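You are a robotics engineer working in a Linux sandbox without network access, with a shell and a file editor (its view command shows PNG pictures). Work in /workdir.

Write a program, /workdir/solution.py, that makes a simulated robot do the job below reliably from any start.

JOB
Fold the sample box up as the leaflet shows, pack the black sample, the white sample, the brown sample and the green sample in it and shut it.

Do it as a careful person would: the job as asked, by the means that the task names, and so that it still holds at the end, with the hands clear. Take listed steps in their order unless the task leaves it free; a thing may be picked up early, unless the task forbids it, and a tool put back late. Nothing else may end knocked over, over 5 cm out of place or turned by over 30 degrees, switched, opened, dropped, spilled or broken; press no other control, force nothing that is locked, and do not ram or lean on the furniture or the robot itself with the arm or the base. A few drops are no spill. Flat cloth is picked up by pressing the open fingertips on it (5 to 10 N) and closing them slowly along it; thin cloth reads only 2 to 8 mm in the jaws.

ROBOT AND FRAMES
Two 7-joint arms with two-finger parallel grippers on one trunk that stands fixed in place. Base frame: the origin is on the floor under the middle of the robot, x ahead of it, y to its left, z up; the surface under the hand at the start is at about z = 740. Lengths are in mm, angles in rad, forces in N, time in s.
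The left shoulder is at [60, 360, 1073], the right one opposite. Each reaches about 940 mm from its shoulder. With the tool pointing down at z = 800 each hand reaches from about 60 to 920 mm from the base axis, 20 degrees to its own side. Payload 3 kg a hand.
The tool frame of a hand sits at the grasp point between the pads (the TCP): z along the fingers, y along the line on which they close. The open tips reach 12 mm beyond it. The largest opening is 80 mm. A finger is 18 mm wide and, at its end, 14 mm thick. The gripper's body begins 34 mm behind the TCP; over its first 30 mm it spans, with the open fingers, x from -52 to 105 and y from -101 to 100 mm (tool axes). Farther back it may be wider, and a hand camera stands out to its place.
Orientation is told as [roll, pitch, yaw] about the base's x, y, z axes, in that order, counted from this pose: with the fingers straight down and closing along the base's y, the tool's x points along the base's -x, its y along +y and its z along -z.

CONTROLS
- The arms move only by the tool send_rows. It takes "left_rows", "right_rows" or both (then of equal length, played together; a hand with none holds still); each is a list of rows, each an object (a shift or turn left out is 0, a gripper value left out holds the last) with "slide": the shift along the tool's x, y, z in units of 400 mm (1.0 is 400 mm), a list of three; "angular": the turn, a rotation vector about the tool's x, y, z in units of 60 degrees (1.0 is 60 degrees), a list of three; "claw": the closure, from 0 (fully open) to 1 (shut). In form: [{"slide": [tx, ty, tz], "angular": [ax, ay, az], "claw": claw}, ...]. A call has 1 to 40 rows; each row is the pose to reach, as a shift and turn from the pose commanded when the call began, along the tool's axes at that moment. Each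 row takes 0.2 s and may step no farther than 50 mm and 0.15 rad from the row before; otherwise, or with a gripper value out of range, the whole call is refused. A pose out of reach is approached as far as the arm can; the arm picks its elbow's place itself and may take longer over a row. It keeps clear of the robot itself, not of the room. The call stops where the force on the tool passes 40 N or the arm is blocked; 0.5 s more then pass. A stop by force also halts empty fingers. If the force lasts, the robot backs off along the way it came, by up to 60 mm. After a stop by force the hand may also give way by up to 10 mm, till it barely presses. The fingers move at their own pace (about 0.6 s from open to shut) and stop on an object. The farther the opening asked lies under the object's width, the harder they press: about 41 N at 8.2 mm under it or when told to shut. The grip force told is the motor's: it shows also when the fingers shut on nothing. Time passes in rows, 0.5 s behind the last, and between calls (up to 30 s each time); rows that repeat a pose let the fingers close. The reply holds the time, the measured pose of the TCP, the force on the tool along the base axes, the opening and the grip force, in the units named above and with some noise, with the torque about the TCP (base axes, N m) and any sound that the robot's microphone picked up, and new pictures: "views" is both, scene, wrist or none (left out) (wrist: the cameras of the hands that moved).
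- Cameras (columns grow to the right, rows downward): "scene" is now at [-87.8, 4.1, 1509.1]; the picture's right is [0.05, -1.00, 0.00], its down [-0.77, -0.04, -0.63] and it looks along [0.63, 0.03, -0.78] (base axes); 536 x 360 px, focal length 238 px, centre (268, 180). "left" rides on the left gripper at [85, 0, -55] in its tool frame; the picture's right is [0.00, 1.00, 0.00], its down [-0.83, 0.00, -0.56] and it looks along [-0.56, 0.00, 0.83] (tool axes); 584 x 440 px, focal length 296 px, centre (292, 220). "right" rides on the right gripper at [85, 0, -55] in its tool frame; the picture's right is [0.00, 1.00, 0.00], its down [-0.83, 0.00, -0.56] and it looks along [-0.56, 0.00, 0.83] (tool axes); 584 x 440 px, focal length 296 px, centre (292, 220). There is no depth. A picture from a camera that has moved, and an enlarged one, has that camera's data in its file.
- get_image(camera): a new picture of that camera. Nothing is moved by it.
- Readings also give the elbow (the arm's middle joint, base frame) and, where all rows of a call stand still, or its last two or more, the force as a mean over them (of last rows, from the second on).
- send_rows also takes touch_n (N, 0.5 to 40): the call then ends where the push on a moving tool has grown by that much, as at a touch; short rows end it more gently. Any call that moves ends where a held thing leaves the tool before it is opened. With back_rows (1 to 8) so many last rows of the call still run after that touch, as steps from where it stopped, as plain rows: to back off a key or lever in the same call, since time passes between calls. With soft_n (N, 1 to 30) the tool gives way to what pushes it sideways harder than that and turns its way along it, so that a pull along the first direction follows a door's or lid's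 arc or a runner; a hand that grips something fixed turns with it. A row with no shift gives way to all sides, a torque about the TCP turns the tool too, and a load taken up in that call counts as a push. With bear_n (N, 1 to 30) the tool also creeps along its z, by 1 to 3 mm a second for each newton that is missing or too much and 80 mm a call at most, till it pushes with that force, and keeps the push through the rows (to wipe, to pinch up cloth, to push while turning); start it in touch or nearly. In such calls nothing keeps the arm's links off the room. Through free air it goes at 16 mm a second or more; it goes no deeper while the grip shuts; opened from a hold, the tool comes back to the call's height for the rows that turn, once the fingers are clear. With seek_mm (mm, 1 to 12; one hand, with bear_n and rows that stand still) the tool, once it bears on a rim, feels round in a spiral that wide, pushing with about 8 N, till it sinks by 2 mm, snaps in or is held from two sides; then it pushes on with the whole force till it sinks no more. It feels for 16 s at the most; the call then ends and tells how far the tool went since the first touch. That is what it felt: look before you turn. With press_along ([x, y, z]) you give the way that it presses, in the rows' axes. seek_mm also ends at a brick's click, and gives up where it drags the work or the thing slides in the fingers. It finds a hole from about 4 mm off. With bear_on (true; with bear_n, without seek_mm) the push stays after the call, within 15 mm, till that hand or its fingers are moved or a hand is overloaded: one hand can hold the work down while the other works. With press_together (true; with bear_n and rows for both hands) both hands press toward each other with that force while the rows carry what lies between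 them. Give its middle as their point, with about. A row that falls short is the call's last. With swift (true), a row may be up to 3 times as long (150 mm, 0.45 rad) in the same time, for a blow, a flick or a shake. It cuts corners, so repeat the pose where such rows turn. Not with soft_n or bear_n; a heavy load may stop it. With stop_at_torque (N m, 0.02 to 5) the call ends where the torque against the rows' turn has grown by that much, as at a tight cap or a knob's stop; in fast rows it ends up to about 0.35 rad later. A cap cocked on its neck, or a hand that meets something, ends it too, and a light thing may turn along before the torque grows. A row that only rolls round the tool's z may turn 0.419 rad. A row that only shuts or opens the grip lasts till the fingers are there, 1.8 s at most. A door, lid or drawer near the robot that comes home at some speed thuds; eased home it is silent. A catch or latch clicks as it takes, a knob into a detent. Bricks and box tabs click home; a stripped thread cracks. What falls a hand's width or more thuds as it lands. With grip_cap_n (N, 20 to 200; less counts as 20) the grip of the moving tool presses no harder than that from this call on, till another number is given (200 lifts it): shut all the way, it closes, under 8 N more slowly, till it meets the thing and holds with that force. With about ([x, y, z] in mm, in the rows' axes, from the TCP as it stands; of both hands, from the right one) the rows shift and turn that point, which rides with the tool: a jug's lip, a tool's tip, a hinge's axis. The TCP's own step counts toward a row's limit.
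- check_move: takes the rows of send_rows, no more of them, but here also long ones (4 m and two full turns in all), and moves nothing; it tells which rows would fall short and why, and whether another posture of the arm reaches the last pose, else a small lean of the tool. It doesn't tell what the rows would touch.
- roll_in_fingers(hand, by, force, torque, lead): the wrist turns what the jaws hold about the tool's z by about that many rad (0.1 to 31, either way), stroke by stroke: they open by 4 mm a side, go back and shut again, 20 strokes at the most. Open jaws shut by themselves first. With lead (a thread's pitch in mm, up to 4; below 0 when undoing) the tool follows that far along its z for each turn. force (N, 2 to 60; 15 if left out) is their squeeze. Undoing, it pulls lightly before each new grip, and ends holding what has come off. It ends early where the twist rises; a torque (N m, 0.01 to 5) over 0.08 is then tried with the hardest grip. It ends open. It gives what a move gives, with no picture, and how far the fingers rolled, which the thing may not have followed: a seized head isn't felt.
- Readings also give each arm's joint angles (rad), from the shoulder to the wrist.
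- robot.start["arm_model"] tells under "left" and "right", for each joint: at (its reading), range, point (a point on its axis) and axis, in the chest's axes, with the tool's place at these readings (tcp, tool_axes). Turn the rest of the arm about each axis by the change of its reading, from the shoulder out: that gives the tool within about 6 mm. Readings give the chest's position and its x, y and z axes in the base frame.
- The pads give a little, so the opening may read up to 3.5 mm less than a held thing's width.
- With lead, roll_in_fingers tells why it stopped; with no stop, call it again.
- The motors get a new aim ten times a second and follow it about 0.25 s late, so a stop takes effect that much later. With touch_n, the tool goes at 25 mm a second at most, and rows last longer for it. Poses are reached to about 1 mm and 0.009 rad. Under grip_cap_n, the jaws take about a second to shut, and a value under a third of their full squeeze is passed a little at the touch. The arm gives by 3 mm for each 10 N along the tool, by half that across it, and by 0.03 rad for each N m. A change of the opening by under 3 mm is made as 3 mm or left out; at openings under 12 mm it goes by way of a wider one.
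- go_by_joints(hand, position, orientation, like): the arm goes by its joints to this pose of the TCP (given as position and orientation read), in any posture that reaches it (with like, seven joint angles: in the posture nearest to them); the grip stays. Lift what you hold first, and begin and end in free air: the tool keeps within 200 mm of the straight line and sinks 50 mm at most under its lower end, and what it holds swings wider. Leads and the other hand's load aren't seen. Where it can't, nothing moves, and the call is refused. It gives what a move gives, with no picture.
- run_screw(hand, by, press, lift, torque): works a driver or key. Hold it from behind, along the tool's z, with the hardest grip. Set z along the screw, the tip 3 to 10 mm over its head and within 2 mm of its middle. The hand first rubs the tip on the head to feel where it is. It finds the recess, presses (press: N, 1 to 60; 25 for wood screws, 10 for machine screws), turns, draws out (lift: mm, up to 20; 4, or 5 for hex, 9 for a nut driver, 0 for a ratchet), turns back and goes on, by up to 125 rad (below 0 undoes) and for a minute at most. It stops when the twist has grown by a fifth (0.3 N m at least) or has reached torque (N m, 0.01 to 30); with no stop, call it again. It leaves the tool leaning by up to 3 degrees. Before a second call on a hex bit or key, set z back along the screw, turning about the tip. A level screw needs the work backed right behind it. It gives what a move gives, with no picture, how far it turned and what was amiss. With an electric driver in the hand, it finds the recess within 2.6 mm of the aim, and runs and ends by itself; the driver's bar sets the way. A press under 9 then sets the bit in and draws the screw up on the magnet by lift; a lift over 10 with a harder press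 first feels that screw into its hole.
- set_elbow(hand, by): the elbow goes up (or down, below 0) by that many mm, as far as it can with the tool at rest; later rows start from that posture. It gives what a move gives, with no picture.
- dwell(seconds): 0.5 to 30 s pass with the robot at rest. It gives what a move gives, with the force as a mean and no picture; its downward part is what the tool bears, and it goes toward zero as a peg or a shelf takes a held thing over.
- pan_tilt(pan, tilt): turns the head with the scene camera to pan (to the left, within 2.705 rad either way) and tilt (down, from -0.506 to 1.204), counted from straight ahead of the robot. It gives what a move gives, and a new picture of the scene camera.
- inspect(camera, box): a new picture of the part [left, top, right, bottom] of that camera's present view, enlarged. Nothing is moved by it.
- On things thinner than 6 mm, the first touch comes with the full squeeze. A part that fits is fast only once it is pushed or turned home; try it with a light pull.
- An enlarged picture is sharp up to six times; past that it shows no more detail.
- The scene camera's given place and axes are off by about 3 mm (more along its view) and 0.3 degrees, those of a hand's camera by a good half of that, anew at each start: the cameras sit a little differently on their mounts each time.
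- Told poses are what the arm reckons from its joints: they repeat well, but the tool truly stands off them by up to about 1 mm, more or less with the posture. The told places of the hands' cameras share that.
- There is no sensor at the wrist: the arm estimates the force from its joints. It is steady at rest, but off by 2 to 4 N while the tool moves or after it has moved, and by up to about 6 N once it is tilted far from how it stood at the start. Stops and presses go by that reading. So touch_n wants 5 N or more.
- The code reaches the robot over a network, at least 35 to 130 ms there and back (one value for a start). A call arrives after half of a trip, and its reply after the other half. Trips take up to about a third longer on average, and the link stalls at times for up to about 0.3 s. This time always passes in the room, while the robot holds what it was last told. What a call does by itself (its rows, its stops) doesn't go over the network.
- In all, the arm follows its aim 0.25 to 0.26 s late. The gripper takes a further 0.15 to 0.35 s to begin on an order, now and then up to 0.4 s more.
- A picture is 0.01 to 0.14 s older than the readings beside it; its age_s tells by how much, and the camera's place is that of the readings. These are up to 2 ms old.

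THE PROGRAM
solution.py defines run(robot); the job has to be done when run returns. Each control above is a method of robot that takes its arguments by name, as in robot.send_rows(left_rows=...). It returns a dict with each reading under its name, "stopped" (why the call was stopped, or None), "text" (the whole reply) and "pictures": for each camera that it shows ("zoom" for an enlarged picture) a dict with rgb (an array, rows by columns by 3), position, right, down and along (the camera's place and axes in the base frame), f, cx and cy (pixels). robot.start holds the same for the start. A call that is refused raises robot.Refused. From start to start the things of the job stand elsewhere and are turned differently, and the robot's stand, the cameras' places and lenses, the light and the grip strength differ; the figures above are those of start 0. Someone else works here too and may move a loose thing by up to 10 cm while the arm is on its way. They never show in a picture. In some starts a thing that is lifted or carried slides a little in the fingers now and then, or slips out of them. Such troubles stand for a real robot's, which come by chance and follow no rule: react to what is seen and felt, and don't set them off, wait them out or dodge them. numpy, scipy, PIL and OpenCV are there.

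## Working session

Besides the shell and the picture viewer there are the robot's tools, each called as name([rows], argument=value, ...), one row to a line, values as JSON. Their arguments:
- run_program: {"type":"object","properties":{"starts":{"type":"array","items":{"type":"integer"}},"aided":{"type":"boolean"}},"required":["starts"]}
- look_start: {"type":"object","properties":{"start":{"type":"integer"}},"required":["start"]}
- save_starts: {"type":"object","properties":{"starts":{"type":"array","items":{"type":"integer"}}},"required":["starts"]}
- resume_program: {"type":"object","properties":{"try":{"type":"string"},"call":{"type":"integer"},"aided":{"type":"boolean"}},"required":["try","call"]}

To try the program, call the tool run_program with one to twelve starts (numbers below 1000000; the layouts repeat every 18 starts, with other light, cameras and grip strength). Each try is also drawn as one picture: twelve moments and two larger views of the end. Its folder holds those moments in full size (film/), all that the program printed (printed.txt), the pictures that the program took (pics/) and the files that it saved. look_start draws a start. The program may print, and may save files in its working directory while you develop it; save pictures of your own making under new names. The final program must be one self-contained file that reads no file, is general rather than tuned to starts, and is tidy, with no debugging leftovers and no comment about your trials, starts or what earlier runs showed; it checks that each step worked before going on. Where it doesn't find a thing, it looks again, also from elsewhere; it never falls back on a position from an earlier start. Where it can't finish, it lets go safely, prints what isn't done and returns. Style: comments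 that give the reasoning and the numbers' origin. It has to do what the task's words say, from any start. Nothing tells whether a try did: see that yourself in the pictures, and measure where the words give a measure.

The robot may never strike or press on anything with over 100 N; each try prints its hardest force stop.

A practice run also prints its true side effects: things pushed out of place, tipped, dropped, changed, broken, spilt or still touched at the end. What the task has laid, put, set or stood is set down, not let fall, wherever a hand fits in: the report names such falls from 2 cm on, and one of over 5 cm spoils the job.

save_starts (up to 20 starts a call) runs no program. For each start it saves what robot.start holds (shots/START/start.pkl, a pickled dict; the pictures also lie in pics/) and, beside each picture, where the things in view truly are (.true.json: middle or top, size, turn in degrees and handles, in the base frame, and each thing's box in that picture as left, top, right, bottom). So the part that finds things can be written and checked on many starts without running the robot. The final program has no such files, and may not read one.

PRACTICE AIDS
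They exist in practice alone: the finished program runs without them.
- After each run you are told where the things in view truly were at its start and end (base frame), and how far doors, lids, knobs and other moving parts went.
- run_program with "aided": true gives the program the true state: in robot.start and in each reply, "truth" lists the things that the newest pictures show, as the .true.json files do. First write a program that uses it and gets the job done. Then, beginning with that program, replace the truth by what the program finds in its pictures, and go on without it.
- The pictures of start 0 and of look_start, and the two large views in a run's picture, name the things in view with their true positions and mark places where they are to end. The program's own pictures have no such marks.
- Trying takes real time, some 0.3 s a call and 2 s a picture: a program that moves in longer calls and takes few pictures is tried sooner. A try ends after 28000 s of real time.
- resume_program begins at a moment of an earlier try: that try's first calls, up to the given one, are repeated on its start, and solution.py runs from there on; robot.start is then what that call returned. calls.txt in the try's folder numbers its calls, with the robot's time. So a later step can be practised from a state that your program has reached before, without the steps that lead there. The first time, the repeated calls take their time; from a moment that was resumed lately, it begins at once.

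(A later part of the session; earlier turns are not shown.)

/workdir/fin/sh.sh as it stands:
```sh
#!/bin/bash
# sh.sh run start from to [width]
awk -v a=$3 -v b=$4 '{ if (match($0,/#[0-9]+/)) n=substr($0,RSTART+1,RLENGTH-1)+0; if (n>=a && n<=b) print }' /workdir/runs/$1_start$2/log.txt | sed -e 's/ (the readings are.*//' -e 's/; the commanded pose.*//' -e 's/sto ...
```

run_program(starts=[54,55,56,57,58,59,60,61,62,63,64,65], aided=true)

```text
start 54: the program ran to its end; ended at 946 s after 509 calls; force stops 0; side effects: none; picture: runs/085_start54/film.png
truly, at the start (base frame, mm): sample box middle [507.0, 114.0, 741.0], turned 32.0 degrees; sample middle [674.0, -132.0, 762.0], turned 96.0 degrees; sample box inside top [506.0, 116.0, 743.0], turned 32.0 degrees; sample middle [596.0, -136.0, 762.0], turned 89.0 degrees; sample middle [518.0, -140.0, 762.0], turned 91.0 degrees; sample middle [440.0, -144.0, 762.0], turned 98.0 degrees; sample board middle [557.0, -138.0, 746.0], turned 93.0 degrees; sample box right side middle [611.0, 179.0, 741.0], turned to 0.0 degrees (shut 90.0, open 0.0); sample box right back ear middle [557.0, 266.0, 741.0], turned to 0.0 degrees (shut 90.0, open 0.0); sample box back wall middle [452.0, 202.0, 741.0], turned to -0.0 degrees (shut 90.0, open 0.0); sample box right front ear middle [667.0, 90.0, 741.0], turned to -0.0 degrees (shut 90.0, open 0.0); sample box left front ear middle [458.0, -40.0, 741.0], turned to 0.0 degrees (shut 90.0, open 0.0); sample box front wall middle [561.0, 27.0, 741.0], turned to -0.0 degrees (shut 90.0, open 0.0); sample box wall top middle [574.0, 6.0, 741.0], turned to -0.0 degrees (shut 90.0, open 0.0); sample box inner wall middle [587.0, -15.0, 741.0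], turned to -0.0 degrees (shut 90.0, open 0.0); sample box right lid wing middle [495.0, 348.0, 741.0], turned to 0.0 degrees (shut 90.0, open 0.0)
truly, at the end (base frame, mm): sample box inside top [438.0, 32.0, 743.0], turned -90.0 degrees
truly, parts that move: sample box right side turns from 90 (shut) to 0 (open) degrees: 0 at the start, 0 to 141.8 on the way, 88.6 at the end; sample box right back ear turns from 90 (shut) to 0 (open) degrees: 0 at the start, -16.2 to 152.9 on the way, 90.1 at the end; sample box back wall turns from 90 (shut) to 0 (open) degrees: -0 at the start, -1 to 90.6 on the way, 90.6 at the end; sample box right front ear turns from 90 (shut) to 0 (open) degrees: -0 at the start, -16.3 to 145.9 on the way, 89.5 at the end; sample box left front ear turns from 90 (shut) to 0 (open) degrees: 0 at the start, -15.1 to 146.8 on the way, 89.6 at the end; sample box front wall turns from 90 (shut) to 0 (open) degrees: -0 at the start, -0 to 91.1 on the way, 89.4 at the end; sample box wall top turns from 90 (shut) to 0 (open) degrees: -0 at the start, -0 to 98.6 on the way, 80.1 at the end; sample box inner wall turns from 90 (shut) to 0 (open) degrees: -0 at the start, -0 to 108.8 on the way, 98.8 at the end
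Trouble with the front wall: a hand cannot reach its place

start 55: the program ran to its end; ended at 850 s after 480 calls; force stops 0; side effects: none; picture: runs/085_start55/film.png
truly, at the start (base frame, mm): sample box middle [475.0, 21.0, 741.0], turned -78.0 degrees; sample middle [615.0, -318.0, 762.0], turned 73.0 degrees; sample box inside top [477.0, 21.0, 743.0], turned -78.0 degrees; sample middle [541.0, -292.0, 762.0], turned 66.0 degrees; sample middle [468.0, -265.0, 762.0], turned 68.0 degrees; sample middle [395.0, -239.0, 762.0], turned 75.0 degrees; sample box back wall middle [576.0, 42.0, 741.0], turned to -0.0 degrees (shut 90.0, open 0.0); sample box lid middle [672.0, 63.0, 741.0], turned to 0.0 degrees (shut 90.0, open 0.0); sample box right back ear middle [601.0, -78.0, 741.0], turned to 0.0 degrees (shut 90.0, open 0.0); sample box right lid wing middle [698.0, -48.0, 741.0], turned to 0.0 degrees (shut 90.0, open 0.0); sample box left back ear middle [550.0, 162.0, 741.0], turned to 0.0 degrees (shut 90.0, open 0.0); sample box left lid wing middle [651.0, 174.0, 741.0], turned to 0.0 degrees (shut 90.0, open 0.0); sample box right side middle [500.0, -100.0, 741.0], turned to 0.0 degrees (shut 90.0, open 0.0); sample board middle [505.0, -279.0, 746.0], turned 70.0 degrees; sample box lid flap middle [763.0, 82.0, 741.0], turned to 0.0 degrees (shut 90.0, open 0.0); sample box left side middle [449.0, 141.0, 741.0], turned to 0.0 degrees (shut 90.0, open 0.0)
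truly, at the end (base frame, mm): sample box inside top [452.0, -37.0, 743.0], turned -98.0 degrees; sample board middle [505.0, -279.0, 746.0], turned 70.0 degrees; box leaflet middle [766.0, 417.0, 873.0], turned -90.0 degrees
truly, parts that move: sample box back wall turns from 90 (shut) to 0 (open) degrees: -0 at the start, -0.6 to 90.6 on the way, 90.6 at the end; sample box lid turns from 90 (shut) to 0 (open) degrees: 0 at the start, 0 to 92 on the way, 92 at the end; sample box right back ear turns from 90 (shut) to 0 (open) degrees: 0 at the start, -20.7 to 152.9 on the way, 90.1 at the end; sample box right lid wing turns from 90 (shut) to 0 (open) degrees: 0 at the start, 0 to 98.8 on the way, 86.4 at the end; sample box left back ear turns from 90 (shut) to 0 (open) degrees: 0 at the start, -20.9 to 151.6 on the way, 90 at the end; sample box left lid wing turns from 90 (shut) to 0 (open) degrees: 0 at the start, 0 to 102.1 on the way, 87.4 at the end; sample box right side turns from 90 (shut) to 0 (open) degrees: 0 at the start, 0 to 143.3 on the way, 88.6 at the end; sample box lid flap turns from 90 (shut) to 0 (open) degrees: 0 at the start, 0 to 168.5 on the way, 101.2 at the end
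Trouble with the right ears: a hand cannot reach its place

start 56: the program ran to its end; ended at 772 s after 443 calls; force stops 0; side effects: none; picture: runs/085_start56/film.png
truly, at the start (base frame, mm): sample box middle [479.0, 182.0, 741.0], turned -101.0 degrees; sample middle [340.0, -150.0, 762.0], turned -81.0 degrees; sample box inside top [481.0, 181.0, 743.0], turned -101.0 degrees; sample middle [417.0, -143.0, 762.0], turned -88.0 degrees; sample middle [495.0, -135.0, 762.0], turned -86.0 degrees; sample middle [573.0, -128.0, 762.0], turned -79.0 degrees; sample box left back ear middle [604.0, 282.0, 741.0], turned to 0.0 degrees (shut 90.0, open 0.0); sample box left side middle [503.0, 302.0, 741.0], turned to 0.0 degrees (shut 90.0, open 0.0); sample box left lid wing middle [702.0, 253.0, 741.0], turned to 0.0 degrees (shut 90.0, open 0.0); sample box back wall middle [581.0, 161.0, 741.0], turned to -0.0 degrees (shut 90.0, open 0.0); sample box left front ear middle [400.0, 323.0, 741.0], turned to -0.0 degrees (shut 90.0, open 0.0); sample box lid middle [677.0, 142.0, 741.0], turned to 0.0 degrees (shut 90.0, open 0.0); sample box front wall middle [378.0, 202.0, 741.0], turned to -0.0 degrees (shut 90.0, open 0.0); drop cloth middle [779.0, -389.0, 765.0], its own corners [[858.0, -486.0, 747.0], [811.0, -392.0, 741.0], [860.0, -312.0, 780.0], [696.0, -386.0, 743.0]], 16% lying open; sample board middle [456.0, -139.0, 746.0], turned -84.0 degrees; sample box wall top middle [354.0, 207.0, 741.0], turned to -0.0 degrees (shut 90.0, open 0.0)
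truly, at the end (base frame, mm): sample box inside top [445.0, 38.0, 743.0], turned -82.0 degrees; box leaflet middle [755.0, 552.0, 873.0], turned -109.0 degrees; drop cloth middle [779.0, -389.0, 765.0], its own corners [[858.0, -486.0, 747.0], [811.0, -392.0, 741.0], [860.0, -312.0, 780.0], [696.0, -386.0, 743.0]], 16% lying open
truly, parts that move: sample box left back ear turns from 90 (shut) to 0 (open) degrees: 0 at the start, -22 to 143.8 on the way, 90 at the end; sample box left side turns from 90 (shut) to 0 (open) degrees: 0 at the start, 0 to 143.8 on the way, 89.3 at the end; sample box left lid wing turns from 90 (shut) to 0 (open) degrees: 0 at the start, -0.1 to 98.9 on the way, 87.4 at the end; sample box back wall turns from 90 (shut) to 0 (open) degrees: -0 at the start, -1 to 90.6 on the way, 90.6 at the end; sample box left front ear turns from 90 (shut) to 0 (open) degrees: -0 at the start, -22 to 151.4 on the way, 89.5 at the end; sample box lid turns from 90 (shut) to 0 (open) degrees: 0 at the start, 0 to 91.7 on the way, 91.7 at the end; sample box front wall turns from 90 (shut) to 0 (open) degrees: -0 at the start, -0 to 90.7 on the way, 89.4 at the end; sample box wall top turns from 90 (shut) to 0 (open) degrees: -0 at the start, -0 to 98.6 on the way, 81.2 at the end

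start 57: the program ran to its end; ended at 813 s after 452 calls; force stops 0; side effects: none; picture: runs/085_start57/film.png
truly, at the start (base frame, mm): sample box middle [504.0, 85.0, 741.0], turned -96.0 degrees; sample middle [681.0, -192.0, 762.0], turned 82.0 degrees; sample box inside top [505.0, 85.0, 743.0], turned -96.0 degrees; sample middle [605.0, -178.0, 762.0], turned 75.0 degrees; sample middle [528.0, -163.0, 762.0], turned 77.0 degrees; sample middle [452.0, -148.0, 762.0], turned 84.0 degrees; sample box left side middle [516.0, 208.0, 741.0], turned to 0.0 degrees (shut 90.0, open 0.0); sample box left back ear middle [618.0, 197.0, 741.0], turned to 0.0 degrees (shut 90.0, open 0.0); sample box back wall middle [606.0, 75.0, 741.0], turned to -0.0 degrees (shut 90.0, open 0.0); sample box front wall middle [401.0, 95.0, 741.0], turned to -0.0 degrees (shut 90.0, open 0.0); sample box left front ear middle [411.0, 218.0, 741.0], turned to -0.0 degrees (shut 90.0, open 0.0); sample box left lid wing middle [718.0, 178.0, 741.0], turned to 0.0 degrees (shut 90.0, open 0.0); sample box lid middle [704.0, 65.0, 741.0], turned to 0.0 degrees (shut 90.0, open 0.0); sample box wall top middle [376.0, 97.0, 741.0], turned to -0.0 degrees (shut 90.0, open 0.0); sample board middle [567.0, -170.0, 746.0], turned 79.0 degrees; sample box right side middle [492.0, -38.0, 741.0], turned to 0.0 degrees (shut 90.0, open 0.0)
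truly, at the end (base frame, mm): sample box inside top [450.0, 20.0, 743.0], turned -76.0 degrees; box leaflet middle [728.0, 483.0, 873.0], turned -81.0 degrees
truly, parts that move: sample box left side turns from 90 (shut) to 0 (open) degrees: 0 at the start, 0 to 143.7 on the way, 90.2 at the end; sample box left back ear turns from 90 (shut) to 0 (open) degrees: 0 at the start, -21.6 to 148.4 on the way, 90 at the end; sample box back wall turns from 90 (shut) to 0 (open) degrees: -0 at the start, -1 to 90.6 on the way, 90.6 at the end; sample box front wall turns from 90 (shut) to 0 (open) degrees: -0 at the start, -0 to 90.7 on the way, 89.4 at the end; sample box left front ear turns from 90 (shut) to 0 (open) degrees: -0 at the start, -21.6 to 144.9 on the way, 89.6 at the end; sample box left lid wing turns from 90 (shut) to 0 (open) degrees: 0 at the start, -0.1 to 102.1 on the way, 87.5 at the end; sample box lid turns from 90 (shut) to 0 (open) degrees: 0 at the start, 0 to 92 on the way, 92 at the end; sample box wall top turns from 90 (shut) to 0 (open) degrees: -0 at the start, -0 to 98.5 on the way, 80.7 at the end

start 58: the program ran to its end; ended at 874 s after 501 calls; force stops 0; side effects: none; picture: runs/085_start58/film.png
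truly, at the start (base frame, mm): sample box middle [528.0, 37.0, 741.0], turned -85.0 degrees; sample middle [778.0, -335.0, 762.0], turned 60.0 degrees; sample box inside top [530.0, 37.0, 743.0], turned -85.0 degrees; sample middle [712.0, -292.0, 762.0], turned 53.0 degrees; sample middle [647.0, -250.0, 762.0], turned 55.0 degrees; sample middle [581.0, -207.0, 762.0], turned 62.0 degrees; sample box front wall middle [425.0, 27.0, 741.0], turned to -0.0 degrees (shut 90.0, open 0.0); sample box left side middle [516.0, 159.0, 741.0], turned to 0.0 degrees (shut 90.0, open 0.0); sample box wall top middle [401.0, 24.0, 741.0], turned to -0.0 degrees (shut 90.0, open 0.0); sample box left front ear middle [412.0, 149.0, 741.0], turned to -0.0 degrees (shut 90.0, open 0.0); sample box inner wall middle [376.0, 22.0, 741.0], turned to 0.0 degrees (shut 90.0, open 0.0); sample box back wall middle [631.0, 46.0, 741.0], turned to -0.0 degrees (shut 90.0, open 0.0); sample box left back ear middle [619.0, 169.0, 741.0], turned to 0.0 degrees (shut 90.0, open 0.0); sample box right side middle [540.0, -86.0, 741.0], turned to 0.0 degrees (shut 90.0, open 0.0); sample box right front ear middle [435.0, -96.0, 741.0], turned to -0.0 degrees (shut 90.0, open 0.0); sample box right back ear middle [642.0, -76.0, 741.0], turned to 0.0 degrees (shut 90.0, open 0.0)
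truly, at the end (base frame, mm): sample box inside top [456.0, -48.0, 743.0], turned -75.0 degrees; box leaflet middle [726.0, 421.0, 873.0], turned -86.0 degrees; sample board middle [680.0, -271.0, 746.0], turned 57.0 degrees
truly, parts that move: sample box front wall turns from 90 (shut) to 0 (open) degrees: -0 at the start, -0 to 90.9 on the way, 89.4 at the end; sample box left side turns from 90 (shut) to 0 (open) degrees: 0 at the start, 0 to 143.1 on the way, 89.9 at the end; sample box wall top turns from 90 (shut) to 0 (open) degrees: -0 at the start, -0 to 98.6 on the way, 80.9 at the end; sample box left front ear turns from 90 (shut) to 0 (open) degrees: -0 at the start, -19.9 to 153 on the way, 89.5 at the end; sample box inner wall turns from 90 (shut) to 0 (open) degrees: 0 at the start, 0 to 109.4 on the way, 98 at the end; sample box back wall turns from 90 (shut) to 0 (open) degrees: -0 at the start, -0.9 to 90.6 on the way, 90.6 at the end; sample box left back ear turns from 90 (shut) to 0 (open) degrees: 0 at the start, -19.9 to 153.1 on the way, 90.1 at the end; sample box right side turns from 90 (shut) to 0 (open) degrees: 0 at the start, 0 to 143.1 on the way, 88.7 at the end
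Trouble with the right ears: the right hand met something on its way

start 59: the program ran to its end; ended at 829 s after 465 calls; force stops 0; side effects: none; picture: runs/085_start59/film.png
truly, at the start (base frame, mm): sample box middle [479.0, 236.0, 741.0], turned -106.0 degrees; sample middle [294.0, -76.0, 762.0], turned -68.0 degrees; sample box inside top [481.0, 235.0, 743.0], turned -106.0 degrees; sample middle [368.0, -51.0, 762.0], turned -75.0 degrees; sample middle [442.0, -25.0, 762.0], turned -73.0 degrees; sample middle [516.0, 0.0, 762.0], turned -66.0 degrees; sample box front wall middle [380.0, 264.0, 741.0], turned to -0.0 degrees (shut 90.0, open 0.0); sample box left side middle [513.0, 354.0, 741.0], turned to 0.0 degrees (shut 90.0, open 0.0); sample box wall top middle [356.0, 271.0, 741.0], turned to -0.0 degrees (shut 90.0, open 0.0); sample box left front ear middle [412.0, 383.0, 741.0], turned to -0.0 degrees (shut 90.0, open 0.0); sample box inner wall middle [333.0, 278.0, 741.0], turned to 0.0 degrees (shut 90.0, open 0.0); sample box back wall middle [579.0, 208.0, 741.0], turned to -0.0 degrees (shut 90.0, open 0.0); sample box right side middle [445.0, 117.0, 741.0], turned to 0.0 degrees (shut 90.0, open 0.0); sample box left back ear middle [612.0, 326.0, 741.0], turned to 0.0 degrees (shut 90.0, open 0.0); sample box right front ear middle [344.0, 147.0, 741.0], turned to -0.0 degrees (shut 90.0, open 0.0); sample board middle [405.0, -38.0, 746.0], turned -71.0 degrees
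truly, at the end (base frame, mm): sample box inside top [503.0, 148.0, 743.0], turned -100.0 degrees; box leaflet middle [716.0, 613.0, 873.0], turned -104.0 degrees; sample box left side middle [518.0, 249.0, 763.0], turned to 89.9 degrees (shut 90.0, open 0.0); sample box left lid wing middle [520.0, 244.0, 764.0], turned to 87.5 degrees (shut 90.0, open 0.0); sample box wall top middle [424.0, 162.0, 785.0], turned to 80.3 degrees (shut 90.0, open 0.0); sample box left back ear middle [591.0, 211.0, 763.0], turned to 90.0 degrees (shut 90.0, open 0.0); sample box front wall middle [421.0, 162.0, 763.0], turned to 89.4 degrees (shut 90.0, open 0.0); sample box inner wall middle [428.0, 161.0, 765.0], turned to 98.6 degrees (shut 90.0, open 0.0); sample box lid flap middle [435.0, 160.0, 760.0], turned to 101.5 degrees (shut 90.0, open 0.0)
truly, parts that move: sample box front wall turns from 90 (shut) to 0 (open) degrees: -0 at the start, -0 to 90.9 on the way, 89.4 at the end; sample box left side turns from 90 (shut) to 0 (open) degrees: 0 at the start, 0 to 143.7 on the way, 89.9 at the end; sample box wall top turns from 90 (shut) to 0 (open) degrees: -0 at the start, -0 to 98.9 on the way, 80.3 at the end; sample box left front ear turns from 90 (shut) to 0 (open) degrees: -0 at the start, -21.6 to 148.8 on the way, 89.5 at the end; sample box inner wall turns from 90 (shut) to 0 (open) degrees: 0 at the start, 0 to 109.7 on the way, 98.6 at the end; sample box back wall turns from 90 (shut) to 0 (open) degrees: -0 at the start, -0.9 to 90.6 on the way, 90.6 at the end; sample box right side turns from 90 (shut) to 0 (open) degrees: 0 at the start, 0 to 141.3 on the way, 88.7 at the end; sample box left back ear turns from 90 (shut) to 0 (open) degrees: 0 at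 the start, -21.6 to 145 on the way, 90 at the end

start 60: the program ran to its end; ended at 855 s after 460 calls; force stops 0; side effects: none; picture: runs/085_start60/film.png
truly, at the start (base frame, mm): sample box middle [568.0, 156.0, 741.0], turned -97.0 degrees; sample middle [471.0, -169.0, 762.0], turned -76.0 degrees; sample box inside top [570.0, 156.0, 743.0], turned -97.0 degrees; sample middle [548.0, -154.0, 762.0], turned -83.0 degrees; sample middle [624.0, -138.0, 762.0], turned -81.0 degrees; sample middle [701.0, -123.0, 762.0], turned -74.0 degrees; sample box back wall middle [671.0, 144.0, 741.0], turned to -0.0 degrees (shut 90.0, open 0.0); sample box left back ear middle [685.0, 266.0, 741.0], turned to 0.0 degrees (shut 90.0, open 0.0); sample box left side middle [583.0, 279.0, 741.0], turned to 0.0 degrees (shut 90.0, open 0.0); sample box lid middle [768.0, 133.0, 741.0], turned to 0.0 degrees (shut 90.0, open 0.0); sample box left lid wing middle [784.0, 245.0, 741.0], turned to 0.0 degrees (shut 90.0, open 0.0); sample box front wall middle [466.0, 168.0, 741.0], turned to -0.0 degrees (shut 90.0, open 0.0); sample box right back ear middle [656.0, 22.0, 741.0], turned to 0.0 degrees (shut 90.0, open 0.0); sample box right side middle [554.0, 34.0, 741.0], turned to 0.0 degrees (shut 90.0, open 0.0); sample box left front ear middle [478.0, 291.0, 741.0], turned to -0.0 degrees (shut 90.0, open 0.0); sample box wall top middle [441.0, 171.0, 741.0], turned to -0.0 degrees (shut 90.0, open 0.0)
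truly, at the end (base frame, mm): sample box inside top [507.0, 102.0, 743.0], turned -90.0 degrees; sample box left side middle [505.0, 203.0, 763.0], turned to 90.0 degrees (shut 90.0, open 0.0); sample box left lid wing middle [507.0, 199.0, 764.0], turned to 87.5 degrees (shut 90.0, open 0.0)
truly, parts that move: sample box back wall turns from 90 (shut) to 0 (open) degrees: -0 at the start, -1 to 90.6 on the way, 90.6 at the end; sample box left back ear turns from 90 (shut) to 0 (open) degrees: 0 at the start, -26.1 to 147.5 on the way, 90 at the end; sample box left side turns from 90 (shut) to 0 (open) degrees: 0 at the start, 0 to 145.3 on the way, 90 at the end; sample box lid turns from 90 (shut) to 0 (open) degrees: 0 at the start, 0 to 92.2 on the way, 92.2 at the end; sample box left lid wing turns from 90 (shut) to 0 (open) degrees: 0 at the start, 0 to 101.1 on the way, 87.5 at the end; sample box front wall turns from 90 (shut) to 0 (open) degrees: -0 at the start, -0 to 91.2 on the way, 89.4 at the end; sample box right back ear turns from 90 (shut) to 0 (open) degrees: 0 at the start, -14.7 to 151.3 on the way, 90 at the end; sample box right side turns from 90 (shut) to 0 (open) degrees: 0 at the start, 0 to 141.4 on the way, 88.7 at the end

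start 61: the program ran to its end; ended at 983 s after 542 calls; force stops 0; side effects: none; picture: runs/085_start61/film.png
truly, at the start (base frame, mm): sample box middle [602.0, 211.0, 741.0], turned -92.0 degrees; sample middle [648.0, -3.0, 762.0], turned 128.0 degrees; sample box inside top [604.0, 211.0, 743.0], turned -92.0 degrees; sample middle [584.0, -48.0, 762.0], turned 121.0 degrees; sample middle [520.0, -93.0, 762.0], turned 123.0 degrees; sample middle [456.0, -138.0, 762.0], turned 130.0 degrees; sample box left side middle [606.0, 334.0, 741.0], turned to 0.0 degrees (shut 90.0, open 0.0); sample box left front ear middle [501.0, 337.0, 741.0], turned to -0.0 degrees (shut 90.0, open 0.0); sample board middle [552.0, -71.0, 746.0], turned 125.0 degrees; sample box left back ear middle [709.0, 331.0, 741.0], turned to 0.0 degrees (shut 90.0, open 0.0); sample box front wall middle [499.0, 214.0, 741.0], turned to -0.0 degrees (shut 90.0, open 0.0); sample box wall top middle [474.0, 215.0, 741.0], turned to -0.0 degrees (shut 90.0, open 0.0); sample box back wall middle [705.0, 208.0, 741.0], turned to -0.0 degrees (shut 90.0, open 0.0); sample box inner wall middle [450.0, 216.0, 741.0], turned to 0.0 degrees (shut 90.0, open 0.0); sample box left lid wing middle [810.0, 318.0, 741.0], turned to 0.0 degrees (shut 90.0, open 0.0); sample box right front ear middle [493.0, 91.0, 741.0], turned to -0.0 degrees (shut 90.0, open 0.0)
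truly, at the end (base frame, mm): sample box inside top [487.0, 156.0, 743.0], turned -89.0 degrees; sample box left side middle [483.0, 257.0, 763.0], turned to 90.4 degrees (shut 90.0, open 0.0); sample box left lid wing middle [486.0, 254.0, 764.0], turned to 87.5 degrees (shut 90.0, open 0.0); sample box left back ear middle [562.0, 234.0, 763.0], turned to 90.1 degrees (shut 90.0, open 0.0); box leaflet middle [811.0, 617.0, 873.0], turned -88.0 degrees; sample box wall top middle [407.0, 154.0, 785.0], turned to 80.3 degrees (shut 90.0, open 0.0); sample box inner wall middle [411.0, 154.0, 765.0], turned to 98.6 degrees (shut 90.0, open 0.0); sample box front wall middle [403.0, 154.0, 763.0], turned to 89.4 degrees (shut 90.0, open 0.0); sample box lid flap middle [417.0, 154.0, 761.0], turned to 99.1 degrees (shut 90.0, open 0.0); sample box lid middle [490.0, 156.0, 781.0], turned to 92.0 degrees (shut 90.0, open 0.0)
truly, parts that move: sample box left side turns from 90 (shut) to 0 (open) degrees: 0 at the start, 0 to 144.2 on the way, 90.4 at the end; sample box left front ear turns from 90 (shut) to 0 (open) degrees: -0 at the start, -23 to 144 on the way, 89.6 at the end; sample box left back ear turns from 90 (shut) to 0 (open) degrees: 0 at the start, -22.9 to 150.4 on the way, 90.1 at the end; sample box front wall turns from 90 (shut) to 0 (open) degrees: -0 at the start, -0 to 90.8 on the way, 89.4 at the end; sample box wall top turns from 90 (shut) to 0 (open) degrees: -0 at the start, -0 to 98.5 on the way, 80.3 at the end; sample box back wall turns from 90 (shut) to 0 (open) degrees: -0 at the start, -0.9 to 90.6 on the way, 90.6 at the end; sample box inner wall turns from 90 (shut) to 0 (open) degrees: 0 at the start, 0 to 110 on the way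, 98.6 at the end; sample box left lid wing turns from 90 (shut) to 0 (open) degrees: 0 at the start, -0.1 to 102.7 on the way, 87.5 at the end
Trouble with the right wing: a hand cannot reach its place

start 62: the program ran to its end; ended at 792 s after 541 calls; force stops 0; side effects: sample box front is still touched; sample box inner is still touched; picture: runs/085_start62/film.png
truly, at the start (base frame, mm): sample box middle [525.0, 168.0, 741.0], turned -84.0 degrees; sample middle [606.0, -26.0, 762.0], turned 102.0 degrees; sample box inside top [527.0, 168.0, 743.0], turned -84.0 degrees; sample middle [529.0, -39.0, 762.0], turned 95.0 degrees; sample middle [452.0, -51.0, 762.0], turned 97.0 degrees; sample middle [374.0, -63.0, 762.0], turned 104.0 degrees; sample box left back ear middle [614.0, 301.0, 741.0], turned to 0.0 degrees (shut 90.0, open 0.0); sample box left lid wing middle [716.0, 302.0, 741.0], turned to 0.0 degrees (shut 90.0, open 0.0); sample box back wall middle [628.0, 179.0, 741.0], turned to -0.0 degrees (shut 90.0, open 0.0); sample box lid middle [725.0, 189.0, 741.0], turned to 0.0 degrees (shut 90.0, open 0.0); sample box left side middle [512.0, 290.0, 741.0], turned to 0.0 degrees (shut 90.0, open 0.0); sample box lid flap middle [818.0, 199.0, 741.0], turned to 0.0 degrees (shut 90.0, open 0.0); sample box right back ear middle [640.0, 57.0, 741.0], turned to 0.0 degrees (shut 90.0, open 0.0); sample box right lid wing middle [740.0, 77.0, 741.0], turned to 0.0 degrees (shut 90.0, open 0.0); sample box left front ear middle [407.0, 279.0, 741.0], turned to -0.0 degrees (shut 90.0, open 0.0); sample box front wall middle [422.0, 157.0, 741.0], turned to -0.0 degrees (shut 90.0, open 0.0)
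truly, at the end (base frame, mm): sample box middle [456.0, 582.0, 871.0], turned -60.0 degrees; sample middle [606.0, -26.0, 762.0], turned 102.0 degrees; sample middle [529.0, -39.0, 762.0], turned 95.0 degrees; sample middle [452.0, -51.0, 762.0], turned 97.0 degrees; sample middle [374.0, -63.0, 762.0], turned 104.0 degrees; sample box inner wall middle [416.0, 537.0, 935.0], turned to 120.0 degrees (shut 90.0, open 0.0); sample box front wall middle [398.0, 532.0, 920.0], turned to 71.0 degrees (shut 90.0, open 0.0); sample box wall top middle [402.0, 526.0, 944.0], turned to 2.2 degrees (shut 90.0, open 0.0); sample box right side middle [514.0, 497.0, 861.0], turned to 91.3 degrees (shut 90.0, open 0.0); sample box back wall middle [536.0, 639.0, 837.0], turned to 5.1 degrees (shut 90.0, open 0.0); sample box right back ear middle [563.0, 561.0, 840.0], turned to 85.4 degrees (shut 90.0, open 0.0); sample box lid middle [614.0, 692.0, 811.0], turned to -0.6 degrees (shut 90.0, open 0.0); sample box right lid wing middle [670.0, 599.0, 778.0], turned to 1.4 degrees (shut 90.0, open 0.0); sample box lid flap middle [688.0, 743.0, 786.0], turned to 0.0 degrees (shut 90.0, open 0.0)
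truly, parts that move: sample box left back ear turns from 90 (shut) to 0 (open) degrees: 0 at the start, -21.2 to 145.1 on the way, 83.8 at the end; sample box left lid wing turns from 90 (shut) to 0 (open) degrees: 0 at the start, 0 to 0.1 on the way, 0.1 at the end; sample box back wall turns from 90 (shut) to 0 (open) degrees: -0 at the start, -1.2 to 24.7 on the way, 5.1 at the end; sample box lid turns from 90 (shut) to 0 (open) degrees: 0 at the start, -0.6 to 0.1 on the way, -0.6 at the end; sample box left side turns from 90 (shut) to 0 (open) degrees: 0 at the start, 0 to 143.5 on the way, 91.1 at the end; sample box lid flap turns from 90 (shut) to 0 (open) degrees: 0 at the start, 0 to 0 on the way, 0 at the end; sample box right back ear turns from 90 (shut) to 0 (open) degrees: 0 at the start, -14.1 to 146 on the way, 85.4 at the end; sample box right lid wing turns from 90 (shut) to 0 (open) degrees: 0 at the start, 0 to 6 on the way, 1.4 at the end
Trouble with the front wall: the tabs did not click
Trouble with the front wall: the tabs did not click
Trouble with the front wall: the tabs did not click
Trouble with the front wall: the tabs did not click
Trouble with the front wall: the box is not to be seen in the shape that it should have

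start 63: the program ran to its end; ended at 829 s after 487 calls; force stops 0; side effects: none; picture: runs/085_start63/film.png
truly, at the start (base frame, mm): sample box middle [544.0, 128.0, 741.0], turned -74.0 degrees; sample middle [562.0, -83.0, 762.0], turned -112.0 degrees; sample box inside top [545.0, 129.0, 743.0], turned -74.0 degrees; sample middle [633.0, -116.0, 762.0], turned -120.0 degrees; sample middle [703.0, -150.0, 762.0], turned -118.0 degrees; sample middle [774.0, -183.0, 762.0], turned -110.0 degrees; sample board middle [668.0, -133.0, 746.0], turned -115.0 degrees; sample box right front ear middle [476.0, -19.0, 741.0], turned to -0.0 degrees (shut 90.0, open 0.0); sample box back wall middle [643.0, 156.0, 741.0], turned to -0.0 degrees (shut 90.0, open 0.0); sample box left side middle [510.0, 247.0, 741.0], turned to 0.0 degrees (shut 90.0, open 0.0); sample box left back ear middle [609.0, 274.0, 741.0], turned to 0.0 degrees (shut 90.0, open 0.0); sample box right side middle [577.0, 10.0, 741.0], turned to 0.0 degrees (shut 90.0, open 0.0); sample box front wall middle [444.0, 100.0, 741.0], turned to -0.0 degrees (shut 90.0, open 0.0); sample box left front ear middle [409.0, 218.0, 741.0], turned to -0.0 degrees (shut 90.0, open 0.0); sample box lid middle [737.0, 183.0, 741.0], turned to 0.0 degrees (shut 90.0, open 0.0); sample box wall top middle [420.0, 93.0, 741.0], turned to -0.0 degrees (shut 90.0, open 0.0)
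truly, at the end (base frame, mm): sample box inside top [537.0, 72.0, 743.0], turned -96.0 degrees; box leaflet middle [750.0, 543.0, 873.0], turned -101.0 degrees; sample box left side middle [546.0, 173.0, 763.0], turned to 90.0 degrees (shut 90.0, open 0.0); sample box left lid wing middle [548.0, 169.0, 765.0], turned to 87.5 degrees (shut 90.0, open 0.0)
truly, parts that move: sample box right front ear turns from 90 (shut) to 0 (open) degrees: -0 at the start, -16.8 to 152.9 on the way, 89.5 at the end; sample box back wall turns from 90 (shut) to 0 (open) degrees: -0 at the start, -1 to 90.6 on the way, 90.6 at the end; sample box left side turns from 90 (shut) to 0 (open) degrees: 0 at the start, 0 to 143.3 on the way, 90 at the end; sample box left back ear turns from 90 (shut) to 0 (open) degrees: 0 at the start, -20.5 to 154 on the way, 90.1 at the end; sample box right side turns from 90 (shut) to 0 (open) degrees: 0 at the start, 0 to 141.9 on the way, 88.6 at the end; sample box front wall turns from 90 (shut) to 0 (open) degrees: -0 at the start, -0 to 90.8 on the way, 89.4 at the end; sample box left front ear turns from 90 (shut) to 0 (open) degrees: -0 at the start, -20.6 to 152 on the way, 89.6 at the end; sample box lid turns from 90 (shut) to 0 (open) degrees: 0 at the start, 0 to 92 on the way, 92 at the end

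start 64: the program ran to its end; ended at 900 s after 503 calls; force stops 0; side effects: none; picture: runs/085_start64/film.png
truly, at the start (base frame, mm): sample box middle [567.0, 161.0, 741.0], turned -87.0 degrees; sample middle [600.0, -70.0, 762.0], turned -96.0 degrees; sample box inside top [569.0, 161.0, 743.0], turned -87.0 degrees; sample middle [678.0, -82.0, 762.0], turned -103.0 degrees; sample middle [755.0, -94.0, 762.0], turned -101.0 degrees; sample middle [832.0, -106.0, 762.0], turned -94.0 degrees; sample box front wall middle [464.0, 156.0, 741.0], turned to -0.0 degrees (shut 90.0, open 0.0); sample box wall top middle [439.0, 155.0, 741.0], turned to -0.0 degrees (shut 90.0, open 0.0); sample box left front ear middle [456.0, 279.0, 741.0], turned to -0.0 degrees (shut 90.0, open 0.0); sample box inner wall middle [415.0, 154.0, 741.0], turned to 0.0 degrees (shut 90.0, open 0.0); sample box left side middle [561.0, 284.0, 741.0], turned to 0.0 degrees (shut 90.0, open 0.0); sample box right front ear middle [468.0, 33.0, 741.0], turned to -0.0 degrees (shut 90.0, open 0.0); sample board middle [716.0, -88.0, 746.0], turned -99.0 degrees; sample box right side middle [573.0, 38.0, 741.0], turned to 0.0 degrees (shut 90.0, open 0.0); sample box back wall middle [670.0, 166.0, 741.0], turned to -0.0 degrees (shut 90.0, open 0.0); sample box left back ear middle [664.0, 288.0, 741.0], turned to 0.0 degrees (shut 90.0, open 0.0)
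truly, at the end (base frame, mm): sample box inside top [451.0, 160.0, 743.0], turned -92.0 degrees; sample box left side middle [454.0, 261.0, 763.0], turned to 90.0 degrees (shut 90.0, open 0.0); sample box left lid wing middle [456.0, 257.0, 765.0], turned to 87.5 degrees (shut 90.0, open 0.0); sample box left front ear middle [374.0, 237.0, 763.0], turned to 89.6 degrees (shut 90.0, open 0.0); sample box left back ear middle [531.0, 233.0, 763.0], turned to 90.1 degrees (shut 90.0, open 0.0); box leaflet middle [801.0, 545.0, 873.0], turned -78.0 degrees; sample box wall top middle [371.0, 163.0, 785.0], turned to 80.6 degrees (shut 90.0, open 0.0); sample box lid middle [454.0, 159.0, 781.0], turned to 91.9 degrees (shut 90.0, open 0.0); sample box inner wall middle [375.0, 163.0, 765.0], turned to 98.3 degrees (shut 90.0, open 0.0); sample box front wall middle [368.0, 163.0, 763.0], turned to 89.4 degrees (shut 90.0, open 0.0); sample box lid flap middle [382.0, 162.0, 761.0], turned to 101.7 degrees (shut 90.0, open 0.0)
truly, parts that move: sample box front wall turns from 90 (shut) to 0 (open) degrees: -0 at the start, -0 to 90.7 on the way, 89.4 at the end; sample box wall top turns from 90 (shut) to 0 (open) degrees: -0 at the start, -0 to 98 on the way, 80.6 at the end; sample box left front ear turns from 90 (shut) to 0 (open) degrees: -0 at the start, -22.7 to 145.9 on the way, 89.6 at the end; sample box inner wall turns from 90 (shut) to 0 (open) degrees: 0 at the start, 0 to 109.1 on the way, 98.3 at the end; sample box left side turns from 90 (shut) to 0 (open) degrees: 0 at the start, 0 to 144.1 on the way, 90 at the end; sample box right front ear turns from 90 (shut) to 0 (open) degrees: -0 at the start, -21.1 to 150.1 on the way, 89.5 at the end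; sample box right side turns from 90 (shut) to 0 (open) degrees: 0 at the start, 0 to 143.5 on the way, 88.7 at the end; sample box back wall turns from 90 (shut) to 0 (open) degrees: -0 at the start, -0.9 to 90.6 on the way, 90.6 at the end

start 65: the program ran to its end; ended at 832 s after 464 calls; force stops 0; side effects: none; picture: runs/085_start65/film.png
truly, at the start (base frame, mm): sample box middle [594.0, 144.0, 741.0], turned -67.0 degrees; sample middle [674.0, -75.0, 762.0], turned 98.0 degrees; sample box inside top [596.0, 145.0, 743.0], turned -67.0 degrees; sample middle [596.0, -82.0, 762.0], turned 91.0 degrees; sample middle [518.0, -88.0, 762.0], turned 93.0 degrees; sample middle [440.0, -95.0, 762.0], turned 100.0 degrees; sample box left front ear middle [449.0, 216.0, 741.0], turned to -0.0 degrees (shut 90.0, open 0.0); sample box front wall middle [499.0, 103.0, 741.0], turned to -0.0 degrees (shut 90.0, open 0.0); sample box wall top middle [476.0, 93.0, 741.0], turned to -0.0 degrees (shut 90.0, open 0.0); sample box left side middle [546.0, 257.0, 741.0], turned to 0.0 degrees (shut 90.0, open 0.0); sample box inner wall middle [454.0, 84.0, 741.0], turned to 0.0 degrees (shut 90.0, open 0.0); sample box left back ear middle [640.0, 297.0, 741.0], turned to 0.0 degrees (shut 90.0, open 0.0); sample box back wall middle [689.0, 184.0, 741.0], turned to -0.0 degrees (shut 90.0, open 0.0); sample box right front ear middle [546.0, -11.0, 741.0], turned to -0.0 degrees (shut 90.0, open 0.0); sample box right side middle [642.0, 31.0, 741.0], turned to 0.0 degrees (shut 90.0, open 0.0); sample board middle [557.0, -85.0, 746.0], turned 95.0 degrees
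truly, at the end (base frame, mm): sample box inside top [450.0, 180.0, 743.0], turned -96.0 degrees; sample box left side middle [458.0, 281.0, 763.0], turned to 89.8 degrees (shut 90.0, open 0.0); sample box left lid wing middle [460.0, 277.0, 765.0], turned to 87.5 degrees (shut 90.0, open 0.0); sample box left back ear middle [534.0, 249.0, 763.0], turned to 90.0 degrees (shut 90.0, open 0.0); sample box wall top middle [370.0, 188.0, 785.0], turned to 80.4 degrees (shut 90.0, open 0.0); sample box inner wall middle [374.0, 188.0, 765.0], turned to 98.5 degrees (shut 90.0, open 0.0); sample box front wall middle [367.0, 188.0, 763.0], turned to 89.4 degrees (shut 90.0, open 0.0); sample box lid flap middle [381.0, 187.0, 762.0], turned to 100.0 degrees (shut 90.0, open 0.0); sample box lid middle [453.0, 180.0, 782.0], turned to 91.6 degrees (shut 90.0, open 0.0); sample box back wall middle [529.0, 172.0, 763.0], turned to 90.6 degrees (shut 90.0, open 0.0)
truly, parts that move: sample box left front ear turns from 90 (shut) to 0 (open) degrees: -0 at the start, -14.5 to 148 on the way, 89.5 at the end; sample box front wall turns from 90 (shut) to 0 (open) degrees: -0 at the start, -0 to 90.9 on the way, 89.4 at the end; sample box wall top turns from 90 (shut) to 0 (open) degrees: -0 at the start, -0 to 98.6 on the way, 80.4 at the end; sample box left side turns from 90 (shut) to 0 (open) degrees: 0 at the start, 0 to 141.3 on the way, 89.8 at the end; sample box inner wall turns from 90 (shut) to 0 (open) degrees: 0 at the start, 0 to 108.5 on the way, 98.5 at the end; sample box left back ear turns from 90 (shut) to 0 (open) degrees: 0 at the start, -14.5 to 146.4 on the way, 90 at the end; sample box back wall turns from 90 (shut) to 0 (open) degrees: -0 at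 the start, -1.1 to 90.6 on the way, 90.6 at the end; sample box right front ear turns from 90 (shut) to 0 (open) degrees: -0 at the start, -17.7 to 143.1 on the way, 89.5 at the end
Trouble with the green sample: stopped in row 5 (right hand): the held thing left the tool; the commanded pose is now the measured one
```

```bash
cd /workdir/fin; n=$(grep -E "^STEP.* front wall " ../runs/085_start62/log.txt | head -1 | sed 's/STEP #\([0-9]*\).*/\1/'); ./sh.sh 085 62 $n $((n+105)) 175 | awk 'NR<=3 || NR>=17' | sed -e 's/{grip_cap_n: 200}//' -e 's/{touch_n: 32}//' | awk '!/ 1  [LR]\(/ || (++k%4==0)' | cut -c1-190
```

```text
STEP #174 t=338 front wall [left, right] room 24
  #175 344 22  L(-24.2,-213.6,91.0) F(-1,-0,-0) w40.0 R(58.0,40.6,90.4) F(1,-2,1) w0.0  
 LOOK #178 p54 share (0.94) (589.6,210.3,-113.1) err (1.6,-0.7,-0.1) ls 81/81, lfe 88/88, lbe 86/84, rs 84/84, rfe 89/90, rbe 87/86
  #192 367 9  L(-24.5,-212.9,20.5) F(0,-0,-1) w40.0 pin30  
 LOOK #194 p56 share (0.86) (592.5,211.9,-113.2) err (1.5,-0.1,-0.2) fw 7/8, wt nan/1, iw nan/1, ls 81/81, lfe 88/88, lbe 86/84, rs 84/84, rfe 89/90, rbe 87/86
  #195 376 38  L(-24.5,-95.9,62.3) F(0,-2,3) w40.0 pin28  
 LOOK #197 p58 share (0.83) (593.9,211.9,-113.3) err (1.9,-0.1,-0.3) fw 74/79, wt nan/52, iw nan/9, ls 81/81, lfe 88/88, lbe 86/84, rs 84/84, rfe 89/90, rbe 87/86
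  #198 378 9  L(-24.3,-77.9,51.6) F(-0,-0,12) w33.5 pin28  
  #199 379 3  L(-24.2,-77.2,49.3) F(0,-7,21) w32.8 pin26  
  #200 382 7  L(-25.2,-65.4,35.3) F(-4,-4,2) w38.2 pin27  
  #201 383 4  L(-25.2,-68.4,32.9) F(-0,-2,1) w31.5 pin29 STOP row 3 (left hand): the held thing left the tool
  #202 384 2  L(-24.8,-68.5,31.3) F(-2,-6,8) w31.5 pin28  
  #203 386 3  L(-24.3,-70.1,27.5) F(-0,-3,1) w28.8 pin29 STOP row 3 (left hand): the held thing left the tool
  #205 388 3  L(-24.4,-72.2,26.2) F(1,-4,2) w24.0 pin29 STOP row 3 (left hand): the held thing left the tool
  #207 390 4  R(61.1,38.0,20.4) F(1,-2,0) w0.0  
  #208 391 2  R(57.4,41.6,16.6) F(2,-2,2) w0.0  
  #209 392 2  L(-24.2,-72.2,24.9) F(-1,2,3) w9.2  
  #210 393 2  L(-23.5,-77.4,24.9) F(1,9,2) w9.8  
  #211 394 2  L(-23.5,-77.5,24.8) F(1,2,3) w9.2  
  #212 395 2  L(-24.2,-77.9,24.9) F(-1,1,3) w9.0  
  #213 396 2  L(-24.4,-77.2,25.3) F(-2,-1,4) w9.2  
  #214 397 2  L(-24.5,-75.4,25.3) F(-1,0,5) w10.0  
  #215 398 2  L(-23.7,-77.0,24.2) F(-0,1,3) w9.5  
  #216 399 2  L(-24.0,-78.3,24.4) F(-0,-0,3) w9.0  
  #217 400 2  L(-24.2,-79.2,24.7) F(-0,2,4) w9.0  
  #218 401 2  L(-24.1,-80.1,24.7) F(-0,3,4) w9.8  
  #219 402 2  L(-24.1,-79.2,24.5) F(-0,1,4) w9.0  
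  #220 403 2  L(-24.2,-78.3,24.4) F(0,-0,2) w9.0  
  #221 404 2  L(-24.3,-77.2,24.9) F(-0,-1,4) w9.0  
  #222 405 2  L(-24.0,-76.6,25.2) F(-1,-1,5) w10.0  
  #223 406 2  L(-23.5,-76.9,24.2) F(-1,-0,2) w9.2  
  #224 407 2  L(-24.2,-78.3,24.2) F(-1,2,1) w9.0  
  #225 408 2  L(-24.3,-79.4,24.2) F(0,5,-1) w9.0  
  #226 409 2  L(-24.5,-80.4,24.2) F(-0,4,0) w9.8  
  #227 410 2  L(-24.3,-79.0,23.9) F(1,1,0) w9.2  
  #228 411 2  L(-24.3,-77.9,23.9) F(1,-0,4) w9.0  
  #229 412 2  L(-24.4,-77.1,25.1) F(-0,-1,4) w9.0  
  #230 413 2  L(-24.3,-76.5,25.3) F(-2,-3,5) w10.0  
  #231 414 2  L(-23.9,-76.8,24.2) F(0,0,3) w9.2  
  #232 415 2  L(-23.6,-78.2,24.0) F(0,0,-0) w9.0  
  #233 416 2  L(-23.9,-78.8,23.9) F(-1,-0,0) w9.0  
  #234 416 2  L(-23.8,-79.5,23.6) F(1,2,0) w9.8  
  #235 417 2  L(-23.9,-78.7,23.6) F(0,-0,1) w9.0  
  #236 418 2  L(-24.9,-78.3,23.7) F(-1,1,-0) w9.0  
  #237 419 2  L(-24.2,-76.6,25.5) F(-0,-2,3) w9.0  
  #238 420 2  L(-24.1,-76.4,25.3) F(-2,-2,4) w10.0  
  #239 421 2  L(-23.6,-76.7,25.0) F(-0,-1,2) w9.2  
  #240 422 2  L(-24.1,-78.4,23.5) F(0,-1,-0) w9.0  
  #241 423 2  L(-24.3,-78.7,23.5) F(1,-0,-1) w9.0  
  #242 424 2  L(-24.1,-79.6,23.4) F(-1,2,0) w9.8  
  #243 425 2  L(-24.1,-78.8,23.3) F(-0,2,-1) w9.0  
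  #244 426 2  L(-24.1,-78.0,23.4) F(-0,-0,-1) w9.0  
  #245 427 2  L(-23.9,-76.9,25.5) F(-1,-1,2) w9.0  
  #246 428 2  L(-24.0,-76.4,25.2) F(-1,-2,4) w10.0  
  #247 429 2  L(-23.9,-76.4,25.0) F(-0,1,1) w9.2  
  #248 430 2  L(-23.8,-77.8,23.4) F(-0,1,-0) w9.0  
  #249 431 2  L(-24.1,-78.8,23.5) F(-1,3,-1) w9.0  
  #250 432 2  L(-24.1,-80.1,23.2) F(-1,3,-1) w9.5  
  #251 434 2  L(-24.4,-78.6,23.5) F(-0,1,-0) w9.0  
  #252 435 2  L(-24.2,-78.1,24.8) F(0,-0,-0) w9.0  
  #253 436 2  L(-24.7,-76.5,26.0) F(-2,-2,3) w9.0  
  #254 436 2  L(-24.6,-76.2,26.4) F(-1,-3,5) w10.0  
  #255 438 2  L(-24.3,-76.6,25.6) F(-0,-2,2) w9.0  
  #256 438 2  L(-23.9,-77.7,24.4) F(1,-1,-2) w9.0  
  #257 439 2  L(-24.0,-79.3,24.0) F(1,2,-4) w9.0  
  #258 440 2  L(-24.1,-79.7,24.1) F(-0,2,-3) w9.5  
  #259 441 2  L(-24.3,-78.1,24.6) F(1,0,-3) w9.0  
  #260 442 2  L(-24.2,-77.5,24.9) F(-0,-0,-2) w9.0  
  #261 443 2  L(-24.8,-76.1,26.4) F(-1,-3,3) w9.0  
  #262 444 2  L(-24.7,-75.5,27.2) F(-0,-2,4) w10.0  
  #263 445 2  L(-24.3,-75.8,26.1) F(-1,-1,2) w9.0  
  #264 446 2  L(-24.2,-77.9,24.8) F(0,0,-2) w9.0  
  #265 447 2  L(-24.6,-78.6,24.1) F(1,0,-2) w9.0  
  #266 448 2  L(-24.4,-79.2,24.0) F(-2,1,-2) w9.8  
  #267 449 2  L(-24.4,-78.6,24.6) F(-0,-0,-4) w9.0  
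  #268 450 2  L(-24.6,-77.7,24.6) F(0,-1,-2) w9.0  
  #269 451 2  L(-24.8,-76.3,26.9) F(-1,-1,3) w9.0  
  #270 452 2  L(-24.5,-75.9,27.3) F(-1,-3,6) w9.8  
  #271 453 2  L(-23.8,-75.8,25.9) F(-1,2,3) w9.0  
  #272 454 2  L(-24.3,-77.8,25.0) F(-1,0,-1) w9.0  
  #273 456 4  L(-24.7,-77.2,24.3) F(-0,0,1) w30.2  
  #274 458 5  L(-24.7,-76.9,109.2) F(-0,0,-0) w30.0  
PRINT #274 Trouble with the front wall: the tabs did not click
  #276 460 6  R(57.8,42.2,129.6) F(0,-2,1) w0.0  
  #277 466 23  L(-243.6,-313.4,190.3) F(0,-1,0) w0.0 R(784.4,128.8,188.3) F(1,-2,2) w0.0  
 LOOK #278 p59 share (0.77) (590.2,216.0,-114.1) err (1.2,-0.0,-0.1) fw 50/52, wt nan/39, iw nan/72, ls 81/86, lfe 88/88, lbe 86/84, rs 84/84, rfe 89/89, rbe 87/86
 AROUND p61 leaflet (716,594,-74) (710,597,-75) board (492,-44,102) edge (288,100,0) samples bl(607,-26,-78) wh(530,-39,-85) br(453,-51,-82) gr(376,-64,-76) (1,1,1,2)
```

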